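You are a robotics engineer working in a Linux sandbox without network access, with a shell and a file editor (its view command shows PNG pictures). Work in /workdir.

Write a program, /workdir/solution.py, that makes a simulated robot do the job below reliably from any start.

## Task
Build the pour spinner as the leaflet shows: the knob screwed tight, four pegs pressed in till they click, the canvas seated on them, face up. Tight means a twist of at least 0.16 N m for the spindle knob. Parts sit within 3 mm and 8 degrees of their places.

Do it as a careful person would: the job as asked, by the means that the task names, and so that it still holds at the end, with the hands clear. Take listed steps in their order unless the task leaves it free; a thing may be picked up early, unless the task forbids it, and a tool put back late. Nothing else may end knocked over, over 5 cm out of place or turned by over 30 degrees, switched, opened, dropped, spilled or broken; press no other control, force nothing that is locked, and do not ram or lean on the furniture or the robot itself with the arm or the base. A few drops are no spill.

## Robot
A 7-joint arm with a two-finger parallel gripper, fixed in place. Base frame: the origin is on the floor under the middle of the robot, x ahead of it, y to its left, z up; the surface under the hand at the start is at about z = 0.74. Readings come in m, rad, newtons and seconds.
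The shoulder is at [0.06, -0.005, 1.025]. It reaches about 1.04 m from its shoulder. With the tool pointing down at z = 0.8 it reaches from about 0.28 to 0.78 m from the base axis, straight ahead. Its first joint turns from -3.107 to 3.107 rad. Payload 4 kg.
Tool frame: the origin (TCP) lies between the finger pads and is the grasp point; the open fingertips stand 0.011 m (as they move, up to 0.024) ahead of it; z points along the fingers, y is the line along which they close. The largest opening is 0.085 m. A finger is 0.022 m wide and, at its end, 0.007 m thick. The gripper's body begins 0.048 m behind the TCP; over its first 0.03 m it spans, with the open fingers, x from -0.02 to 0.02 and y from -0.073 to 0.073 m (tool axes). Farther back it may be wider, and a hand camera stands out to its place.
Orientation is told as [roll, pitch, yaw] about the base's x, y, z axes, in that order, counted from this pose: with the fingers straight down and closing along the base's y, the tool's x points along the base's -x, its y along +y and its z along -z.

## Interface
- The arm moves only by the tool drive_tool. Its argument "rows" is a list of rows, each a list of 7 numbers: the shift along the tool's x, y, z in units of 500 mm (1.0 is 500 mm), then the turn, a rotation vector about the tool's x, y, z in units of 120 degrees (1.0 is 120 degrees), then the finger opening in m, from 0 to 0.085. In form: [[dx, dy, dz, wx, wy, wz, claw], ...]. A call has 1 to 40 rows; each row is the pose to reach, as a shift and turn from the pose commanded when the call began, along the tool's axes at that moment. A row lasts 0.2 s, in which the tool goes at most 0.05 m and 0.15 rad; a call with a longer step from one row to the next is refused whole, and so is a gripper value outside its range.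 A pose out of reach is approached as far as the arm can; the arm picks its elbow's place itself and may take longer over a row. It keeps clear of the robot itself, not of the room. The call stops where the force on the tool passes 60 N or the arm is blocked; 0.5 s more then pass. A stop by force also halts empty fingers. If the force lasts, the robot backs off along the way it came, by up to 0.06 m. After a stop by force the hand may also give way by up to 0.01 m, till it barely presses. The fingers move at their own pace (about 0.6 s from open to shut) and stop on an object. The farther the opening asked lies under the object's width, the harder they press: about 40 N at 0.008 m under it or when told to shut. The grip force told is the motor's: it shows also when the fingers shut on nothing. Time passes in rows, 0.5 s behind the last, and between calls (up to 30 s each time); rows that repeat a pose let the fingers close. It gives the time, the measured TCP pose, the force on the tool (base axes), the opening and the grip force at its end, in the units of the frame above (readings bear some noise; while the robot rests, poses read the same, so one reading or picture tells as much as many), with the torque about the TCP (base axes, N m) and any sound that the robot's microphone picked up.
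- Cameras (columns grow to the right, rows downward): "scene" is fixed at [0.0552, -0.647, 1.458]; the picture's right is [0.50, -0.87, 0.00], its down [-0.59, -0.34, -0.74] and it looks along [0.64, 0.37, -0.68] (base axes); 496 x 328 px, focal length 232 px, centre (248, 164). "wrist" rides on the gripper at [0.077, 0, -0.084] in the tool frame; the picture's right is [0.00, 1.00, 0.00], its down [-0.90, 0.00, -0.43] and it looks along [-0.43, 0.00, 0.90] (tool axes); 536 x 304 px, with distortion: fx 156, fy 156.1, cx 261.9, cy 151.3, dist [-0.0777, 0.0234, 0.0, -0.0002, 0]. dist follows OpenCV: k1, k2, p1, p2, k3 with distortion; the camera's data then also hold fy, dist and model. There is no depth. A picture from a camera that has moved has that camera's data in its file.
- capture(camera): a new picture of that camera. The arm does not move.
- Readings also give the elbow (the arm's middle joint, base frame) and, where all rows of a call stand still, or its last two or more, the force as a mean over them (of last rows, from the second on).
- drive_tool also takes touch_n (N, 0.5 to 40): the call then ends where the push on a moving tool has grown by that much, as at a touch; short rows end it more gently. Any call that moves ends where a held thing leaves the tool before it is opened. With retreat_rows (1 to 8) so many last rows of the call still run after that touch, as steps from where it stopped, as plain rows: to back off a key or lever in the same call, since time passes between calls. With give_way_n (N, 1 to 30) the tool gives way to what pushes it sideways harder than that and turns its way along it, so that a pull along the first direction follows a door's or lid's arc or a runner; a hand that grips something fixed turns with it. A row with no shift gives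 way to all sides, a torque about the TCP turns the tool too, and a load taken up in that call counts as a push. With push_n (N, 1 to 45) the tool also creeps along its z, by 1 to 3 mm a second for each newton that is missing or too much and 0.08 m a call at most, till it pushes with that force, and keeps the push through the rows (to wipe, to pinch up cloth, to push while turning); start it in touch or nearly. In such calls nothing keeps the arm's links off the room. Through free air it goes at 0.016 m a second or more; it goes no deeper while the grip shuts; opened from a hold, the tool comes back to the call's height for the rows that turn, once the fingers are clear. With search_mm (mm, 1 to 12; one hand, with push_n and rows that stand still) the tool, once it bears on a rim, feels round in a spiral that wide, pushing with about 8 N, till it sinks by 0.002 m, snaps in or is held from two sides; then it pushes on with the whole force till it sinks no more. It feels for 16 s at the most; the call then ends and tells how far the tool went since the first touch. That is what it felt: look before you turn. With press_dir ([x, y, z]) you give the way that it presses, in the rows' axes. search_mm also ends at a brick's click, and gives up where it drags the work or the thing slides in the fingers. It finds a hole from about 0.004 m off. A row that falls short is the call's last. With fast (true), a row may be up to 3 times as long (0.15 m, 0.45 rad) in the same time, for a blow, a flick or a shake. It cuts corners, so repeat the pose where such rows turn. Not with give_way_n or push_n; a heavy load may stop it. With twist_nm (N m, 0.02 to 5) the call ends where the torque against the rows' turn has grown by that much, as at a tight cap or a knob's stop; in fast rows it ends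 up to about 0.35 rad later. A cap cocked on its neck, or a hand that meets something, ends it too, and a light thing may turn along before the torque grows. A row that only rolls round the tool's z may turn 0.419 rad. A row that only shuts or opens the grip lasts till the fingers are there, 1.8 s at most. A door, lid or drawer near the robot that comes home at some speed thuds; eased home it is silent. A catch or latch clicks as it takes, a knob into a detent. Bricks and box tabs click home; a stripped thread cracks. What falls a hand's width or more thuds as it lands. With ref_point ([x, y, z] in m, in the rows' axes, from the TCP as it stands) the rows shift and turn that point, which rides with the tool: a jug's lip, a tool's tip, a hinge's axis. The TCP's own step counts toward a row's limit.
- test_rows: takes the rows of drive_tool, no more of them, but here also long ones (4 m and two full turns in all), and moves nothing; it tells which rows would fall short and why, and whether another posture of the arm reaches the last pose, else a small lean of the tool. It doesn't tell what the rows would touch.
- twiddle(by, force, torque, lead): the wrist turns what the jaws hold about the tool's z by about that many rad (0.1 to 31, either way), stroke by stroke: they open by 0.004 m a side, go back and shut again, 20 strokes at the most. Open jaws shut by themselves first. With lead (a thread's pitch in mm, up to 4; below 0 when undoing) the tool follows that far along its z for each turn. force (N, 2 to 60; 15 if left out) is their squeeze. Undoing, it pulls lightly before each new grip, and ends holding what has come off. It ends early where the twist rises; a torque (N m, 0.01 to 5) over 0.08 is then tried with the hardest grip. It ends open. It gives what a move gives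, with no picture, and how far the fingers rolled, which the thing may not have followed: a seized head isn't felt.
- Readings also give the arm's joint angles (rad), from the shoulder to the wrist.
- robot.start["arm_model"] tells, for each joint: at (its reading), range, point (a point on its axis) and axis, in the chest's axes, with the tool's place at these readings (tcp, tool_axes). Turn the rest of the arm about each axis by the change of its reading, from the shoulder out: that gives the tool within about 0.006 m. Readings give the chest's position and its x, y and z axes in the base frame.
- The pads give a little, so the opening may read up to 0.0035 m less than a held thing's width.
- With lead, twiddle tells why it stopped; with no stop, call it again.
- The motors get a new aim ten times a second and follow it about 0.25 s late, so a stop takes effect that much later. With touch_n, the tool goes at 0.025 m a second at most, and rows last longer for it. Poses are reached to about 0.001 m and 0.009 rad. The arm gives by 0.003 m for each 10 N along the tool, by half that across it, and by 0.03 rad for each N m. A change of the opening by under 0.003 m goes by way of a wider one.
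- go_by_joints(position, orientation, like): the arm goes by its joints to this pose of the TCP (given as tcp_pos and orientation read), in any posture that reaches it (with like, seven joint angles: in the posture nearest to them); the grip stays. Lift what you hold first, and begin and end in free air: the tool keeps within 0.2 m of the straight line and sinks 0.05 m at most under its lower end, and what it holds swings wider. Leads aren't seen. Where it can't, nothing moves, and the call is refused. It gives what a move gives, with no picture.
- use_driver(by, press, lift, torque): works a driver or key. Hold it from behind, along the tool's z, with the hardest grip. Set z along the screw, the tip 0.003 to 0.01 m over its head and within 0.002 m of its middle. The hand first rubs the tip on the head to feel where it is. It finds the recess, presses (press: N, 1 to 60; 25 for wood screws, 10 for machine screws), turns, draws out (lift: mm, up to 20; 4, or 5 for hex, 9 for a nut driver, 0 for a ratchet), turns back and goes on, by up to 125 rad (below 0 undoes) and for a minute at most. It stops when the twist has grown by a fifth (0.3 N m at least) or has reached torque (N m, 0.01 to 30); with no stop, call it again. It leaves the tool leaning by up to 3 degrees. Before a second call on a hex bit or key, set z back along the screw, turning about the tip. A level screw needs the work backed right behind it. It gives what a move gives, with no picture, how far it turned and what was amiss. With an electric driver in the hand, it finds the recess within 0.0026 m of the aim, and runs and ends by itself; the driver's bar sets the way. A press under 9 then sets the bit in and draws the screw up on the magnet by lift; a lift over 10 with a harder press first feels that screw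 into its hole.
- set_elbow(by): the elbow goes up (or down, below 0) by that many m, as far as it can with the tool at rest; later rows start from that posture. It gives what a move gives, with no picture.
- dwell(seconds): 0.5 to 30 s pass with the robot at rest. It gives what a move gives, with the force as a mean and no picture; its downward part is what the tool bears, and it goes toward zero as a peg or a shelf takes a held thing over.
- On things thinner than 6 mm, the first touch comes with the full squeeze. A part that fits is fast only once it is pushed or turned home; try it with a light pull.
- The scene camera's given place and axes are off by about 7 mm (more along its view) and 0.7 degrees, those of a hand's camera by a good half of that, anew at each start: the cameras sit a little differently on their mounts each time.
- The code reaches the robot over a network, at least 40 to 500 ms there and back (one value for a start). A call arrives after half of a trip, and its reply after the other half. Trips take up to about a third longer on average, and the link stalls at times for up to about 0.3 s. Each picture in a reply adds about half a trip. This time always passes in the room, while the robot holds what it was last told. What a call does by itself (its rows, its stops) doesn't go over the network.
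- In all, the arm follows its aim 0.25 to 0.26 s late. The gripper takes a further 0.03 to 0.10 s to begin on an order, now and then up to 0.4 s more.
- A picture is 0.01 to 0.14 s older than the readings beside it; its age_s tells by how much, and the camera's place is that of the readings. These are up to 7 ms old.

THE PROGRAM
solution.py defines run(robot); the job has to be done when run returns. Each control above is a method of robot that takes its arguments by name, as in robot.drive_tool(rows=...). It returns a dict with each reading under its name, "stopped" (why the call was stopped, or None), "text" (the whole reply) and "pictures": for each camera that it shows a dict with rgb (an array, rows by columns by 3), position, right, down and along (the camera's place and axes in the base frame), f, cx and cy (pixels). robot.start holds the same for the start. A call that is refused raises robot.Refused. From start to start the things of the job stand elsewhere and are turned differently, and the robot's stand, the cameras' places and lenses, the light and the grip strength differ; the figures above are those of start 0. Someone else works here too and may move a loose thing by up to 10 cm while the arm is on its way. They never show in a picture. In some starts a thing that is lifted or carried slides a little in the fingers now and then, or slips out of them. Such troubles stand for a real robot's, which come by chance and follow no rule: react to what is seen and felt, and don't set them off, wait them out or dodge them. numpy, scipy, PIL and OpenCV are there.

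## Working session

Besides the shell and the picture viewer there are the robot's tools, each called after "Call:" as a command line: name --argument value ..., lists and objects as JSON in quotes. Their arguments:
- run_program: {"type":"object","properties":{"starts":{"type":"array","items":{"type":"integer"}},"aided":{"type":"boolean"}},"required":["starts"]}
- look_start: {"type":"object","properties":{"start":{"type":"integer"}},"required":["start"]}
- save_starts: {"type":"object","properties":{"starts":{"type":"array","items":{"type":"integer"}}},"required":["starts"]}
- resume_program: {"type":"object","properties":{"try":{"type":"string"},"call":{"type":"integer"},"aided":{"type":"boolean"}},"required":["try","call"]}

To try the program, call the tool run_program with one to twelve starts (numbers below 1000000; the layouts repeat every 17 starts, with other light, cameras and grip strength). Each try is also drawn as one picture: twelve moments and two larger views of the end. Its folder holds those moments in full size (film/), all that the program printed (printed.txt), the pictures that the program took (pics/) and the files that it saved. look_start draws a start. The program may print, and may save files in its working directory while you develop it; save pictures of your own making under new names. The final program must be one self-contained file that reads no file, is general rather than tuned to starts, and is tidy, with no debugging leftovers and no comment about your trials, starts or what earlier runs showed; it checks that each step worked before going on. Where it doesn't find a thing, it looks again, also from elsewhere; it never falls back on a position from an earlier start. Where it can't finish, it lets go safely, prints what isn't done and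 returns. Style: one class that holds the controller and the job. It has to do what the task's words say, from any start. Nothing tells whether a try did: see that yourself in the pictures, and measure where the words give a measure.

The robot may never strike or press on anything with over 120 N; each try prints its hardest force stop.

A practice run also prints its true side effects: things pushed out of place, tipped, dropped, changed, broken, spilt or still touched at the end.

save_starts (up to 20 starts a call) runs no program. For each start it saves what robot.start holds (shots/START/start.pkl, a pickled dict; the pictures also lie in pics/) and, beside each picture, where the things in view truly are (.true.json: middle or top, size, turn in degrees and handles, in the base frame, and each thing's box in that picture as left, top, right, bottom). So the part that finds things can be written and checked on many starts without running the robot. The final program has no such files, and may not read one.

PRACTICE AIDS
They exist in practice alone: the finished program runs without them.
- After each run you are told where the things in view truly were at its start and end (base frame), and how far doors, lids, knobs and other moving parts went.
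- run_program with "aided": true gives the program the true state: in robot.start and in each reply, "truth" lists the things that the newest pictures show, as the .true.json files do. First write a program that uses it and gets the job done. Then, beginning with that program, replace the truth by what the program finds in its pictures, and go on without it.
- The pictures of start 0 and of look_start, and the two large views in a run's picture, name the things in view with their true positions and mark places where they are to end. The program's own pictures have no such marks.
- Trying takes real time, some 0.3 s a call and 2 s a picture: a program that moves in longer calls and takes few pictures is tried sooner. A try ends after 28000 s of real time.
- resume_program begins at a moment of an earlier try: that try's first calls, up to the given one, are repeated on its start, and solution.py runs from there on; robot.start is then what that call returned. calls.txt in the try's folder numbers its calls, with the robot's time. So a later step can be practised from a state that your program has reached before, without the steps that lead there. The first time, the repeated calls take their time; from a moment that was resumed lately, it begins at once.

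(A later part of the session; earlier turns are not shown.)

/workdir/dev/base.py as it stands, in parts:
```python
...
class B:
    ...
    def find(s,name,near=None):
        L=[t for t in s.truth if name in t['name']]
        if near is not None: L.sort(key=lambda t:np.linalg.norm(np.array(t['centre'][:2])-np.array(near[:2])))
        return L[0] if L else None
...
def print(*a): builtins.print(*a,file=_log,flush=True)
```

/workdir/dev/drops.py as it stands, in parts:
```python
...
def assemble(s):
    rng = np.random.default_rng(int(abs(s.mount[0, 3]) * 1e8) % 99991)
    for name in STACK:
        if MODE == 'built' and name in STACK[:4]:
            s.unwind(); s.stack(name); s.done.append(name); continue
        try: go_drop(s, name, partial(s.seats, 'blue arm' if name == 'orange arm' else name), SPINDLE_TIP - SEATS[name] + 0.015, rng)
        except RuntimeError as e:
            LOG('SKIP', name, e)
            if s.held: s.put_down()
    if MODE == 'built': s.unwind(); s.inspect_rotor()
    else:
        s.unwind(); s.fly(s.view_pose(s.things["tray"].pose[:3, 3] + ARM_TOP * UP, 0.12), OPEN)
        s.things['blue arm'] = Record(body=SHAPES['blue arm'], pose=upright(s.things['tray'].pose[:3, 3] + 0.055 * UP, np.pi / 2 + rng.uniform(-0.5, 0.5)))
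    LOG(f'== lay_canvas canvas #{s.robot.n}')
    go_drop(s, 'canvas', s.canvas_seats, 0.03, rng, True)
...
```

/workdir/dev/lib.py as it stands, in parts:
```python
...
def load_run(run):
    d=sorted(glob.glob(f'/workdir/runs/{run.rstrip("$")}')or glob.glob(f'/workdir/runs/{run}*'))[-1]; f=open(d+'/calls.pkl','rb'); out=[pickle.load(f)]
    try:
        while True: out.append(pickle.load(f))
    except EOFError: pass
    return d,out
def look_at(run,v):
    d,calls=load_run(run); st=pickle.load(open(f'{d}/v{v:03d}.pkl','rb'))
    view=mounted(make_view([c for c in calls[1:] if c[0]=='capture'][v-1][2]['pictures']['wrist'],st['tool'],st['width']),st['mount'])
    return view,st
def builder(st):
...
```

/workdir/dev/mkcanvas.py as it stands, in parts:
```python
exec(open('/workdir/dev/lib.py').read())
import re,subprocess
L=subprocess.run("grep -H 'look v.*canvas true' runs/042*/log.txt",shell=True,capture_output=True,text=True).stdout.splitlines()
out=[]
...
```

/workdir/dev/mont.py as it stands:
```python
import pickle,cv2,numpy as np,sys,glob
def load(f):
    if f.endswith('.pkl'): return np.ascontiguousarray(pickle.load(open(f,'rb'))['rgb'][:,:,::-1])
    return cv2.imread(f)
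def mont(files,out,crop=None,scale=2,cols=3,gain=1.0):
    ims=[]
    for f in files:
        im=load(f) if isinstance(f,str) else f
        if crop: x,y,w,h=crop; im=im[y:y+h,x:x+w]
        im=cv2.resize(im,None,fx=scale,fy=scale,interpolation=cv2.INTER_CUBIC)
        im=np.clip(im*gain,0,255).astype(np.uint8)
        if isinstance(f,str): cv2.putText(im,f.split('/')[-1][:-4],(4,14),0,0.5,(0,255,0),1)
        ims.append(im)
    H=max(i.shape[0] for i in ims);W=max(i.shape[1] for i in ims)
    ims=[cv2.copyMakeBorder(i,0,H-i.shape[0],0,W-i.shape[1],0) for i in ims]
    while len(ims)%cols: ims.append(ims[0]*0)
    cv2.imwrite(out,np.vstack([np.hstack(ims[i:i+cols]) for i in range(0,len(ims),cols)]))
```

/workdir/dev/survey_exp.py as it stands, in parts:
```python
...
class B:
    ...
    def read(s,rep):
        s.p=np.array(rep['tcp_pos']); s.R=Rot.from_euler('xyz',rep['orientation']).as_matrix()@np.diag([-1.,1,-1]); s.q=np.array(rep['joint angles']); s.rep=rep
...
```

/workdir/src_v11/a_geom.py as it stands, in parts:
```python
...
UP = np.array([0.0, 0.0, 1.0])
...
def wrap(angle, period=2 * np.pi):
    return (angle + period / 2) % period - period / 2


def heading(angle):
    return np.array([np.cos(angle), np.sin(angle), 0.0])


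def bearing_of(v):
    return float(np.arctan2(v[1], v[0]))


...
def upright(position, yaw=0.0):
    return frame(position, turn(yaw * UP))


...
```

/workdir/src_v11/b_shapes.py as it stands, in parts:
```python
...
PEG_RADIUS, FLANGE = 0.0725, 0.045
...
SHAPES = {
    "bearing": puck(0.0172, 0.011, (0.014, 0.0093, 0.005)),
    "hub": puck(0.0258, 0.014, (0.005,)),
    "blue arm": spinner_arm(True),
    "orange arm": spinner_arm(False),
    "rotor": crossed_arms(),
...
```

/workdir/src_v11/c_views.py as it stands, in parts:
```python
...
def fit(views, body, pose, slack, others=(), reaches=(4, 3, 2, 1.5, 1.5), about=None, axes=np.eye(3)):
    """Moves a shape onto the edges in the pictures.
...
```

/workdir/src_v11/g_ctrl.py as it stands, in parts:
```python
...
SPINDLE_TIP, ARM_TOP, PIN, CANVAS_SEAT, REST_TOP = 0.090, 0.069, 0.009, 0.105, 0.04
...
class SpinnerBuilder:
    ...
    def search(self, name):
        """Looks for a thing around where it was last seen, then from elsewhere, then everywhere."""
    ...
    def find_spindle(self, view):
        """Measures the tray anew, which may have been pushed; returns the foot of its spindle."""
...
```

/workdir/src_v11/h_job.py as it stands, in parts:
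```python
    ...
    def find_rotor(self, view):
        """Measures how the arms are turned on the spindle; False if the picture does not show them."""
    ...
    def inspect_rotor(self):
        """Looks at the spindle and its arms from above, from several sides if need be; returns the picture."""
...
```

```bash
cd /workdir; cat dev/lib.py; sed -n '/^def fit/,/^def [a-z_]*(.*never/p' src/c_views.py | head -90
```

```text
import sys,pickle,json,glob,time,os
exec(compile(''.join(open(f).read() for f in sorted(glob.glob('/workdir/src/[a-y]_*.py'))),'all.py','exec'))
sys.path.insert(0,'/workdir/dev')
from mont import mont
np.set_printoptions(precision=4, suppress=True, linewidth=200)
def V(pic):
    if isinstance(pic,str): pic=pickle.load(open(pic,'rb'))
    v=make_view(pic,frame(pic['tcp'],pic['R']) if 'dist' in pic else None,pic.get('width') or 0.085); v.truth=pic.get('truth'); return v
def mount_of(x): x=np.array(x)*1e-3; return frame(x[:3],turn(x[3:6]))
M0=mount_of([-1.74,0.7,6.99,1.04,1.08,2.84])
def draw(v,things,scale=5,pad=12,gamma=0.7,size=None):
    U=[sight_lines(v,b,p)[1] for b,p in things]
    A=np.vstack(U+[project(v,things[0][1][:3,3][None])]); lo=np.floor(A.min(0)-pad).astype(int); hi=np.ceil(A.max(0)+pad).astype(int)
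    if size: scale=size/max(hi-lo)
    M=np.array([[scale,0,-lo[0]*scale],[0,scale,-lo[1]*scale]],float)
    im=cv2.warpAffine(v.rgb[:,:,::-1],M,tuple(((hi-lo)*scale).astype(int).tolist()),flags=cv2.INTER_CUBIC)
    im=(np.clip(im/255,0,1)**gamma*255).astype(np.uint8)
    for u in U:
        for q in np.round((u-lo)*scale).astype(int): cv2.rectangle(im,tuple(q.tolist()),tuple((q+(scale>3)).tolist()),(0,255,0),-1)
    return im
NAMES={'ball bearing':'bearing','hub disc':'hub','brass collar':'collar','blue spinner arm':'blue arm','orange spinner arm':'orange arm','spindle knob':'knob','canvas peg':'peg','square canvas':'canvas','peg rack':'rack','canvas rest':'rest','spinner base':'tray'}
def surveys():
    D=pickle.load(open('/workdir/dev/surveys.pkl','rb'))
    for n,d in D.items():
        d['vs']=[mounted(V(p),d['M']) for p in d['pics'] if p['cam']=='wrist']
        d['area']=(0.26,0.98,d['T'][1]-0.52,d['T'][1]+0.62)
    return D
def top(im): return np.ascontiguousarray(np.clip(im[::-1,::-1,::-1],0,255).astype(np.uint8))
@lru_cache(maxsize=1)
def load_run(run):
    d=sorted(glob.glob(f'/workdir/runs/{run.rstrip("$")}')or glob.glob(f'/workdir/runs/{run}*'))[-1]; f=open(d+'/calls.pkl','rb'); out=[pickle.load(f)]
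    try:
        while True: out.append(pickle.load(f))
    except EOFError: pass
    return d,out
def look_at(run,v):
    d,calls=load_run(run); st=pickle.load(open(f'{d}/v{v:03d}.pkl','rb'))
    view=mounted(make_view([c for c in calls[1:] if c[0]=='capture'][v-1][2]['pictures']['wrist'],st['tool'],st['width']),st['mount'])
    return view,st
def builder(st):
    b=SpinnerBuilder.__new__(SpinnerBuilder); b.shoulder=np.array([0.06,-0.005,1.025]); b.things={}; b.tried=[]; b.done=list(st.get('done',[])); b.held=None; b.handled=set(); b.last_seen={}
    b.grey=st.get('grey'); b.mount=st.get('mount')
    for k,p in st['things'].items():
        kind=k.split()[0] if k.startswith(('peg','bottle')) else k
        t=Record(body=slab(0.33,0.44,0.15) if k=='leaflet' else SHAPES[kind],pose=p,floor=TABLE+0.04*(k=='canvas'))
        if kind in LOOKS: t.look=LOOKS['lying peg' if kind=='peg' and tilt_of(p)>1 else kind]
        b.things[k]=t
    return b
def drops(): return pickle.load(open('/workdir/dev/drops.pkl','rb'))
def views_of(o): return [mounted(make_view(p,st['tool'],st['width']),st['mount']) for p,st in zip(o['pics'],o['states'])]
def crop(view,c,px,size=200):
    u=project(view,np.array(c)[None])[0]
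    im=cv2.getRectSubPix(view.rgb[:,:,::-1].astype(np.uint8),(px,px),tuple(u.tolist()))
    return cv2.resize((255*(im/255.)**0.7).astype(np.uint8),(size,size),interpolation=cv2.INTER_CUBIC)
@lru_cache(maxsize=2)
def _pegfile(k): return pickle.load(open(f'/workdir/dev/pegs{k}.pkl','rb'))
def pegcase(i): return _pegfile(i//20)[i%20]
def fit(views, body, pose, slack, others=(), reaches=(4, 3, 2, 1.5, 1.5), about=None, axes=np.eye(3)):
    """Moves a shape onto the edges in the pictures.

    `slack` is how far it may be off: three shifts and three turns along `axes`, 0 where fixed.
    Returns its pose, the share of its outline that lies on edges, and how much outline was seen.
    """
    slack, total = np.asarray(slack, float), np.zeros(6)
    pivot = np.zeros(3) if about is None else about
    support = seen = 0.0
    for reach in reaches:
        middle, rows = carry(pose, pivot), []
        for view in views:
            points, pixels, normals, share = sight_lines(view, body, pose, others)
            if len(points) < 6:
                continue
            offset, trust = find_edges(view, pixels, normals, reach)
            pull = np.stack([((project(view, points + 1e-4 * axis) - pixels) * normals).sum(1) / 1e-4
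                             for axis in axes.T], 1)
            rows.append(np.c_[pull, np.cross((points - middle) @ axes, pull), offset, trust, share])
        if not rows:
            return Record(pose=pose, support=0.0, seen=0.0)
        rows = np.vstack(rows)
        slope, (offset, trust, share) = rows[:, :6] * slack, rows[:, 6:].T
        move = np.zeros(6)
        for scale in (reach, reach / 2, reach / 3):
            weight = share * trust / (1 + ((offset - slope @ move) / scale) ** 2) ** 2 / 2
            move = np.linalg.solve(slope.T @ (slope * weight[:, None]) + np.eye(6),
                                   slope.T @ (weight * offset) - total)
        total += move
        pose = shifted(turned(pose, axes @ (move * slack)[3:], middle), axes @ (move * slack)[:3])
        seen = share.sum()
        support = (share * trust * np.exp(-((offset - slope @ move) / 0.9) ** 2)).sum() / seen
    return Record(pose=pose, support=support, seen=seen)


def around(pose, reach):
    """The area (least x, most x, least y, most y) within a reach of a pose."""
    x, y = pose[:2, 3]
    return x - reach, x + reach, y - reach, y + reach


def level_grid(area, height, cell):
    xs, ys = np.arange(area[0], area[1], cell), np.arange(area[2], area[3], cell)
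    return np.stack([*np.meshgrid(xs, ys, indexing="ij"), np.full((len(xs), len(ys)), height)], -1)


def lay_flat(view, grid):
    """A picture laid on a level grid, and its sharpness there in pixels a cell (0 where hidden)."""
    rows, columns = grid.shape[:2]
    cell = grid[1, 0, 0] - grid[0, 0, 0]
    i, j = np.mgrid[:rows // 4 + 2, :columns // 4 + 2]
    sparse = grid[0, 0] + np.stack([i, j, 0 * i], -1) * 4 * cell
    sharp = view.focal[0] * cell * (view.eye[2] - grid[0, 0, 2]) / ((sparse - view.eye) ** 2).sum(2)
    dense = cv2.warpAffine(np.dstack([project(view, sparse), sharp]).astype(np.float32),
                           np.diag([4.0, 4.0, 1.0])[:2], (columns, rows))
    pixels = dense[..., :2]
    flat = np.maximum(sample(view.rgb, pixels, cv2.INTER_CUBIC, cv2.BORDER_REPLICATE), 0)
    return flat, np.maximum(dense[..., 2], 0) * (sample(view.clear, pixels) > 0.99)


def overhead(views, area, height, cell=0.002):
    """The pictures laid flat on a level: mean edge direction, median colour and cover."""
    grid = level_grid(area, height, cell)
    edges, layers, weights = 0, [], []
    for view in views:
        flat, sharp = lay_flat(view, grid)
        weight = np.minimum(1.5 * cv2.erode(sharp, np.ones((3, 3), np.uint8)), 1) ** 2
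        light = cv2.GaussianBlur(np.log(flat + 20), (0, 0), 0.6)
        gx, gy = (cv2.Scharr(light, -1, *way) / 32 for way in ((0, 1), (1, 0)))
        doubled = [cv2.transform(part, np.ones((1, 3))) for part in (gx * gx - gy * gy, 2 * gx * gy)]
        edges = edges + np.array(doubled) * weight / (cv2.magnitude(*doubled) + 0.05 ** 2)
        layers.append(flat)
        weights.append(weight)
    layers, weights = np.array(layers), np.array(weights)
    cover, order = weights.sum(0), np.argsort(layers[..., 1], axis=0)
    middle = np.argmax(np.cumsum(np.take_along_axis(weights, order, 0), 0) >= cover / 2, axis=0)
    colour = np.take_along_axis(layers, np.take_along_axis(order, middle[None], 0)[..., None], 0)[0]
    return Record(grid=grid, cell=cell, colour=colour, cover=cover, edges=edges / (cover + 0.05))


def match(level, body, height, yaw=0.0):
    """How well the shape's edges at that height fit a level's edges, for every place on it."""
    on_level = (abs(body.points[:, 2] - height) < 0.0021) & (abs(body.tangents[:, 2]) < 0.1)
    points = body.points[on_level] @ turn(yaw * UP).T / level.cell
    doubled = 2 * (np.arctan2(body.tangents[on_level, 1], body.tangents[on_level, 0]) + yaw)
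    half = int(np.abs(points[:, :2]).max()) + 2
    kernel = np.zeros((2 * half + 1, 2 * half + 1, 2), np.float32)
    i, j = np.round(points[:, :2] + half).astype(int).T
    np.add.at(kernel, (i, j), -np.c_[np.cos(doubled), np.sin(doubled)] / len(points))
    return sum(cv2.filter2D(level.edges[k], -1, kernel[..., k], borderType=cv2.BORDER_CONSTANT)
```

```bash
cd /workdir; cat > dev/t_pegyaw.py <<'EOF'
exec(open('/workdir/dev/lib.py').read())
import re
from multiprocessing import Pool
def one(d):
    txt=open(d+'/log.txt').read()
    i=txt.find('== lay_canvas')
    if i<0: return
    m=re.search(r'== inspect_rotor.*?look v(\d+)',txt[i:],re.S)
    if not m: return
    try: view,st=look_at(os.path.basename(d)+'$',int(m.group(1)))
    except Exception as e: return
    if not st.get('truth') or len(st['done'])<10: return
    T=[t for t in st['truth'] if t['name']=='canvas peg' and t['centre'][2]>0.82]
    tr=[t for t in st['truth'] if t['name']=='spinner base']
    if len(T)<3 or not tr: return
    c=np.array(tr[0]['centre']) if len(T)<4 else np.mean([t['centre'] for t in T],0)
    ty=np.angle(sum(np.exp(4j*bearing_of(np.array(t['centre'])-c)) for t in T))/4
    b=builder(st); b.find_spindle(view); b.find_rotor(view)
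    R=b.things['blue arm'].pose
    e0=np.degrees(wrap(bearing_of(R[:3,0])-ty,np.pi/2))
    hub=b.things['tray'].pose[:3,3]
    tops=[];sups=[]
    for k in range(4):
        p=upright(hub+PEG_RADIUS*heading(bearing_of(R[:3,0])+k*np.pi/2)+(ARM_TOP-PIN)*UP)
        r=fit([view],SHAPES['peg'],p,(0.003,0.003,0,0,0,0),[(SHAPES['rotor'],R)])
        tops.append(r.pose[:3,3]); sups.append(r.support)
    tops=np.array(tops); cc=tops.mean(0)
    y=np.angle(sum(np.exp(4j*bearing_of(t-cc)) for t in tops))/4
    return os.path.basename(d),e0,np.degrees(wrap(y-ty,np.pi/2)),(hub-c)[:2]*1000,(cc-c)[:2]*1000,np.round(sups,2)
ds=sorted(glob.glob('/workdir/runs/04[0-27]_start*')+glob.glob('/workdir/runs/03[89]_start*'))
with Pool(4) as p: R=[r for r in p.map(one,ds) if r]
for r in R: print(r[0],'%.1f %.1f'%r[1:3],r[3].round(1),r[4].round(1),r[5])
print(np.std([r[1] for r in R]),np.std([r[2] for r in R]),np.sqrt(np.mean([r[3]**2 for r in R],0)),np.sqrt(np.mean([r[4]**2 for r in R],0)))
EOF
time python dev/t_pegyaw.py
```

```text
038_start169 0.2 -0.2 [-0.  -0.7] [-0.1 -0.3] [0.74 0.81 0.79 0.71]
038_start170 0.0 -0.0 [-0.3 -1.6] [ 0.3 -1.2] [0.69 0.78 0.71 0.63]
038_start171 -0.3 -0.0 [0.5 0.2] [-0.   0.4] [0.8  0.75 0.81 0.72]
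038_start172 0.0 0.2 [ 0.3 -0.1] [-0.4 -0. ] [0.71 0.72 0.69 0.67]
038_start173 0.0 -0.3 [ 0.6 -0.9] [-0.1 -0.9] [0.72 0.7  0.72 0.79]
038_start176 -0.3 0.2 [ 0.5 -0.8] [ 0.9 -0.5] [0.62 0.71 0.67 0.71]
038_start178 0.4 -0.0 [-1.  -0.5] [-0.9  0. ] [0.77 0.72 0.71 0.76]
038_start181 -0.0 0.0 [ 0.6 -0. ] [-0.1  0.2] [0.76 0.78 0.77 0.74]
038_start182 -0.1 0.1 [ 0.4 -0.4] [ 0.1 -0.6] [0.71 0.72 0.7  0.78]
038_start183 0.0 0.2 [ 1.2 -1.1] [ 0.4 -1.3] [0.59 0.68 0.65 0.59]
038_start185 0.0 -0.1 [-0.2 -0.1] [-0.5  0.1] [0.71 0.72 0.75 0.75]
041_start174 0.6 0.1 [-0.8 -0.1] [-1.3 -0. ] [0.61 0.64 0.65 0.7 ]
041_start175 0.1 0.1 [-1.   0.6] [-0.3  0.4] [0.65 0.67 0.72 0.75]
041_start177 0.0 -0.2 [-0.4 -0.4] [ 0.3 -0.3] [0.73 0.79 0.76 0.65]
041_start179 -0.2 0.1 [ 0.3 -0. ] [-0.2 -0.3] [0.8  0.69 0.78 0.74]
041_start180 0.1 -0.1 [-0.5 -0.4] [ 0.2 -0.3] [0.58 0.64 0.65 0.73]
041_start186 -0.3 0.1 [-0.8 -0.8] [-1.4 -0.5] [0.76 0.83 0.75 0.73]
041_start188 -0.3 0.0 [0.8 0. ] [ 0.4 -0.1] [0.72 0.75 0.78 0.74]
041_start190 0.1 -0.0 [-0.4 -0.7] [-0.9 -0.5] [0.78 0.61 0.68 0.67]
041_start198 -0.8 0.3 [-0.3 -0. ] [-0.6  0.6] [0.77 0.69 0.74 0.71]
041_start199 0.1 -0.0 [-0.5 -0.6] [-0.6 -0.2] [0.77 0.69 0.7  0.72]
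041_start201 -0.3 0.2 [-0.2 -1. ] [-0.2  0.7] [0.67 0.71 0.72 0.66]
041_start218 -0.0 -0.1 [-0.6 -0.1] [-0.3  0.4] [0.62 0.66 0.67 0.6 ]
042_start220 -0.2 0.2 [-0.2  0.7] [-0.1 -0.1] [0.76 0.79 0.74 0.72]
042_start222 0.4 -0.1 [ 0.3 -1.1] [0.1 0.1] [0.8  0.81 0.73 0.78]
042_start224 -0.1 -0.2 [ 0.1 -0.6] [-0.9 -0.3] [0.74 0.68 0.75 0.73]
042_start225 0.4 0.1 [-0.6 -0.4] [-0.2 -0.1] [0.8  0.66 0.71 0.79]
042_start226 0.0 0.0 [-0.7  0.2] [-0.3  0.1] [0.62 0.59 0.64 0.7 ]
042_start232 0.0 0.3 [-1.3 -0.7] [-0.5 -0.8] [0.8  0.79 0.82 0.66]
042_start233 -0.4 0.0 [ 1.2 -0.7] [ 0.4 -0.3] [0.78 0.75 0.77 0.79]
042_start235 0.2 -0.2 [-0.4 -1.5] [-0.3 -0.7] [0.67 0.7  0.64 0.63]
042_start237 0.3 0.0 [-1.1 -0.2] [-0.8  0. ] [0.65 0.78 0.75 0.61]
042_start241 0.2 -0.0 [-0.4  0.2] [-0.5  0.4] [0.75 0.64 0.77 0.75]
042_start250 -0.7 -0.0 [ 0.7 -0. ] [0.3 0.3] [0.75 0.75 0.81 0.87]
047_start260 0.3 -0.1 [ 0.7 -0.9] [ 0.3 -0.7] [0.76 0.68 0.72 0.81]
047_start261 -0.5 0.2 [-1.1 -0.1] [-0.3 -0.1] [0.64 0.73 0.76 0.76]
047_start262 -0.3 -0.1 [-0.3  0.5] [ 0.1 -0. ] [0.74 0.77 0.74 0.69]
047_start263 -0.0 -0.0 [0.2 0.1] [-0.4 -0.2] [0.66 0.64 0.67 0.68]
047_start264 0.0 -0.0 [ 0.2 -0.7] [-0.2 -0.2] [0.68 0.65 0.71 0.79]
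047_start265 -0.1 0.2 [-0.2 -0.2] [-1.1 -0.6] [0.74 0.73 0.77 0.76]
047_start266 -0.5 -0.2 [-0.2 -1.7] [-0.4 -0.5] [0.64 0.61 0.66 0.58]
047_start267 -0.3 -0.0 [-0.3  0. ] [-1.  -0.1] [0.73 0.69 0.76 0.74]
047_start268 -0.0 -0.1 [-0.1  0. ] [0.4 0.1] [0.75 0.77 0.7  0.64]
047_start269 -0.2 -0.0 [-0.1 -0.2] [-1.  0.] [0.68 0.68 0.69 0.64]
047_start270 0.2 -0.4 [-0.7 -1. ] [-0.3 -0.3] [0.71 0.64 0.7  0.78]
047_start271 -0.3 0.1 [ 0.8 -0.3] [0.6 0.1] [0.58 0.7  0.64 0.62]
0.2820425252562934 0.14672991986763903 [0.6176 0.669 ] [0.5657 0.4627]
real	0m6.064s
user	0m9.888s
sys	0m1.166s
```

```bash
cd /workdir; cat > /tmp/q.py <<'EOF'
exec(open('/workdir/dev/lib.py').read())
for run in ('047_start271','047_start260','047_start261'):
    d,calls=load_run(run+'$')
    last=None
    print(run)
    for i,c in enumerate(calls[1:],1):
        tr=c[2].get('truth')
        if tr and c[0]=='capture' and i>215:
            print(i,[(t['name'][:8],t['centre'],t['yaw'],t['tilt']) for t in tr if t['name'] in('square canvas','blue spinner arm','orange spinner arm')])
EOF
python /tmp/q.py; sed -n '/== lay_canvas/,/#243/p' runs/047_start271/log.txt | cut -c1-150
```

```text
047_start271
219 [('blue spi', [0.671, -0.22, 0.802], 89.0, 0), ('orange s', [0.671, -0.22, 0.802], 177.0, 0), ('square c', [0.716, -0.541, 0.788], -107.0, 0)]
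221 [('blue spi', [0.671, -0.22, 0.802], 89.0, 0), ('orange s', [0.671, -0.22, 0.802], 177.0, 0), ('square c', [0.716, -0.541, 0.788], -107.0, 0)]
339 [('blue spi', [0.671, -0.22, 0.802], 88.0, 0), ('orange s', [0.671, -0.22, 0.802], 179.0, 0), ('square c', [0.667, -0.222, 0.858], -138.0, 4)]
347 [('blue spi', [0.671, -0.22, 0.802], 88.0, 0), ('orange s', [0.671, -0.22, 0.802], 178.0, 0), ('square c', [0.671, -0.217, 0.854], -137.0, 0)]
365 [('blue spi', [0.671, -0.22, 0.802], 88.0, 0), ('orange s', [0.671, -0.22, 0.802], 178.0, 0), ('square c', [0.672, -0.219, 0.854], -137.0, 0)]
047_start260
217 [('blue spi', [0.621, -0.071, 0.802], -91.0, 0), ('orange s', [0.621, -0.071, 0.802], -1.0, 0), ('square c', [0.743, -0.432, 0.788], -76.0, 0)]
226 [('blue spi', [0.621, -0.071, 0.802], -91.0, 0), ('orange s', [0.621, -0.071, 0.802], -1.0, 0), ('square c', [0.743, -0.432, 0.788], -76.0, 0)]
232 [('blue spi', [0.621, -0.071, 0.802], -91.0, 0), ('orange s', [0.621, -0.071, 0.802], -1.0, 0), ('square c', [0.743, -0.432, 0.788], -76.0, 0)]
246 [('blue spi', [0.621, -0.071, 0.802], -91.0, 0), ('orange s', [0.621, -0.071, 0.802], -1.0, 0), ('square c', [0.743, -0.432, 0.788], -76.0, 0)]
253 [('blue spi', [0.621, -0.071, 0.802], -91.0, 0), ('orange s', [0.621, -0.071, 0.802], -1.0, 0), ('square c', [0.743, -0.432, 0.788], -76.0, 0)]
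261 [('blue spi', [0.621, -0.071, 0.802], -91.0, 0), ('orange s', [0.621, -0.071, 0.802], -1.0, 0), ('square c', [0.743, -0.432, 0.788], -76.0, 0)]
263 [('blue spi', [0.621, -0.071, 0.802], -91.0, 0), ('orange s', [0.621, -0.071, 0.802], -1.0, 0), ('square c', [0.743, -0.432, 0.788], -76.0, 0)]
273 [('blue spi', [0.621, -0.07, 0.802], -92.0, 0), ('orange s', [0.621, -0.07, 0.802], -2.0, 0), ('square c', [0.743, -0.432, 0.788], -76.0, 0)]
275 [('blue spi', [0.621, -0.07, 0.802], -92.0, 0), ('orange s', [0.621, -0.07, 0.802], -2.0, 0), ('square c', [0.743, -0.432, 0.788], -76.0, 0)]
337 [('blue spi', [0.621, -0.071, 0.802], -91.0, 0), ('orange s', [0.621, -0.071, 0.802], -2.0, 0), ('square c', [0.621, -0.069, 0.854], -137.0, 0)]
355 [('blue spi', [0.621, -0.071, 0.802], -91.0, 0), ('orange s', [0.621, -0.071, 0.802], -2.0, 0), ('square c', [0.621, -0.07, 0.854], -137.0, 0)]
047_start261
220 [('blue spi', [0.671, -0.32, 0.802], -74.0, 0), ('orange s', [0.671, -0.32, 0.802], -166.0, 0), ('square c', [0.61, -0.654, 0.788], -89.0, 0)]
228 [('blue spi', [0.671, -0.32, 0.802], -74.0, 0), ('orange s', [0.671, -0.32, 0.802], -166.0, 0), ('square c', [0.61, -0.654, 0.788], -89.0, 0)]
235 [('blue spi', [0.671, -0.32, 0.802], -75.0, 0), ('orange s', [0.671, -0.32, 0.802], -165.0, 0), ('square c', [0.61, -0.654, 0.788], -89.0, 0)]
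237 [('blue spi', [0.671, -0.32, 0.802], -75.0, 0), ('orange s', [0.671, -0.32, 0.802], -165.0, 0), ('square c', [0.61, -0.654, 0.788], -89.0, 0)]
298 [('blue spi', [0.671, -0.32, 0.802], -74.0, 0), ('orange s', [0.672, -0.32, 0.802], -165.0, 0), ('square c', [0.675, -0.317, 0.854], -119.0, 1)]
310 [('blue spi', [0.671, -0.32, 0.802], -74.0, 0), ('orange s', [0.672, -0.32, 0.802], -165.0, 0), ('square c', [0.673, -0.321, 0.854], -119.0, 1)]
== lay_canvas canvas #217
== inspect_rotor  #217
    #218 drive 4  [0.6437, -0.2123, 0.9303] F [-0.1, 0.1, 0.8] [-0.02, 0.04, 0.02] w 0.0851 t 536.7  
  look v39 #219 
  spindle sup 0.52/889 [ 0.6715 -0.2201] tray true [0.671, -0.22, 0.785] err [ 0.5 -0.1  0. ] tilt 0.0/0 
  rotor True sup 0.56/687 yaw -92.7 blue arm true [0.671, -0.22, 0.802] err [0.3 0.2 0.3] tilt 0.9/0 yawerr -1.7 
  grip canvas direct True cost 2.51 lean 76 open 0.045 posture [0.51 1.05 1.56] 
    #220 drive 10  [0.6363, -0.5059, 0.8827] F [0.2, 0.0, -0.6] [0.02, 0.0, 0.02] w 0.0851 t 541.5  
  look v40 #221 
  confirm True sup 0.79/289 canvas true [0.716, -0.541, 0.788] err [0.1 0.6 0. ] tilt 0.0/0 yawerr -0.3 
    #222 drive 4  [0.6378, -0.4654, 0.8822] F [-0.6, -0.1, 0.6] [-0.01, 0.02, 0.0] w 0.0451 t 543.6  
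    #223 drive 4  [0.6377, -0.4278, 0.8822] F [-0.3, 0.7, -0.7] [-0.02, 0.01, -0.03] w 0.0451 t 545.5  
    #224 drive 3  [0.6382, -0.4176, 0.816] F [0.7, -0.7, -0.7] [-0.02, 0.0, 0.01] w 0.0451 t 546.8  
    #225 drive 1  [0.6512, -0.4362, 0.8058] F [1.0, 0.3, 0.2] [0.01, -0.03, 0.05] w 0.0451 t 547.8  
    #226 drive 1  [0.6518, -0.4369, 0.8066] F [0.3, 0.5, -0.5] [0.02, -0.04, 0.04] w 0.0451 t 548.7  
    #227 drive 1  [0.6505, -0.4374, 0.805] F [-0.1, 0.5, 0.9] [0.0, 0.0, -0.01] w 0.0451 t 549.7  
    #228 drive 1  [0.6502, -0.4364, 0.8068] F [0.0, 0.0, -0.3] [-0.01, 0.02, 0.04] w 0.0451 t 550.6  
    #229 drive 13 {'touch_n': 4} [0.6621, -0.4555, 0.7953] F [0.5, 0.2, 0.4] [-0.02, 0.01, 0.0] w 0.0451 t 554.0  
  touch False 
    #230 drive 3  [0.6633, -0.451, 0.8249] F [-1.4, 0.0, 0.4] [-0.04, -0.03, 0.04] w 0.0451 t 555.3  
    #231 drive 1  [0.6633, -0.4524, 0.8255] F [0.0, -0.2, 0.4] [0.01, 0.02, 0.03] w 0.0451 t 556.3  
    #232 drive 1  [0.6634, -0.452, 0.8247] F [0.4, -0.3, 0.5] [0.07, 0.02, 0.01] w 0.0112 t 557.6  
    #233 drive 3  [0.6628, -0.4523, 0.8645] F [0.8, -0.6, -0.9] [0.08, 0.03, -0.03] w 0.0112 t 559.0  
  grasp True w 0.0112 
    #234 drive 4  [0.6662, -0.3765, 0.9461] F [0.0, 0.1, -1.1] [0.08, 0.03, -0.01] w 0.0112 t 560.8  
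    #235 drive 4  [0.6751, -0.2232, 0.9425] F [-0.2, -0.2, -1.4] [0.1, -0.02, 0.02] w 0.0112 t 562.5  
    #236 set_e 0 {'by': 0.2} [0.6757, -0.2238, 0.9426] F [-0.1, 0.2, -1.2] [0.09, 0.03, 0.02] w 0.0112 t 566.5  
    #237 drive 4  [0.6762, -0.1097, 0.9144] F [0.4, -0.2, -1.2] [0.07, -0.03, 0.01] w 0.0112 t 568.2  
    #238 drive 1  [0.6767, -0.1083, 0.8829] F [-0.4, 0.8, -0.9] [0.05, -0.03, 0.01] w 0.0112 t 569.3  
    #239 drive 2  [0.6772, -0.1096, 0.8694] F [-0.8, 0.5, -0.3] [0.11, -0.03, 0.01] w 0.0112 t 570.5  
    #240 drive 1  [0.6773, -0.1079, 0.868] F [0.0, 0.2, -0.7] [0.06, 0.0, 0.0] w 0.0112 t 571.4  
    #241 drive 1  [0.6775, -0.108, 0.8683] F [-0.8, 0.3, -0.9] [0.09, 0.01, -0.02] w 0.0112 t 572.4  
    #242 drive 8 {'touch_n': 2.5} [0.6779, -0.1073, 0.8588] F [0.6, 0.4, 0.1] [-0.07, -0.06, -0.01] w 0.0112 t 574.7 stopped in row 8: the force on th
  touch True z 0.1115 
    #243 drive 2  [0.6778, -0.1075, 0.8693] F [0.4, -0.3, -0.7] [0.11, -0.03, 0.03] w 0.0112 t 575.8  
```

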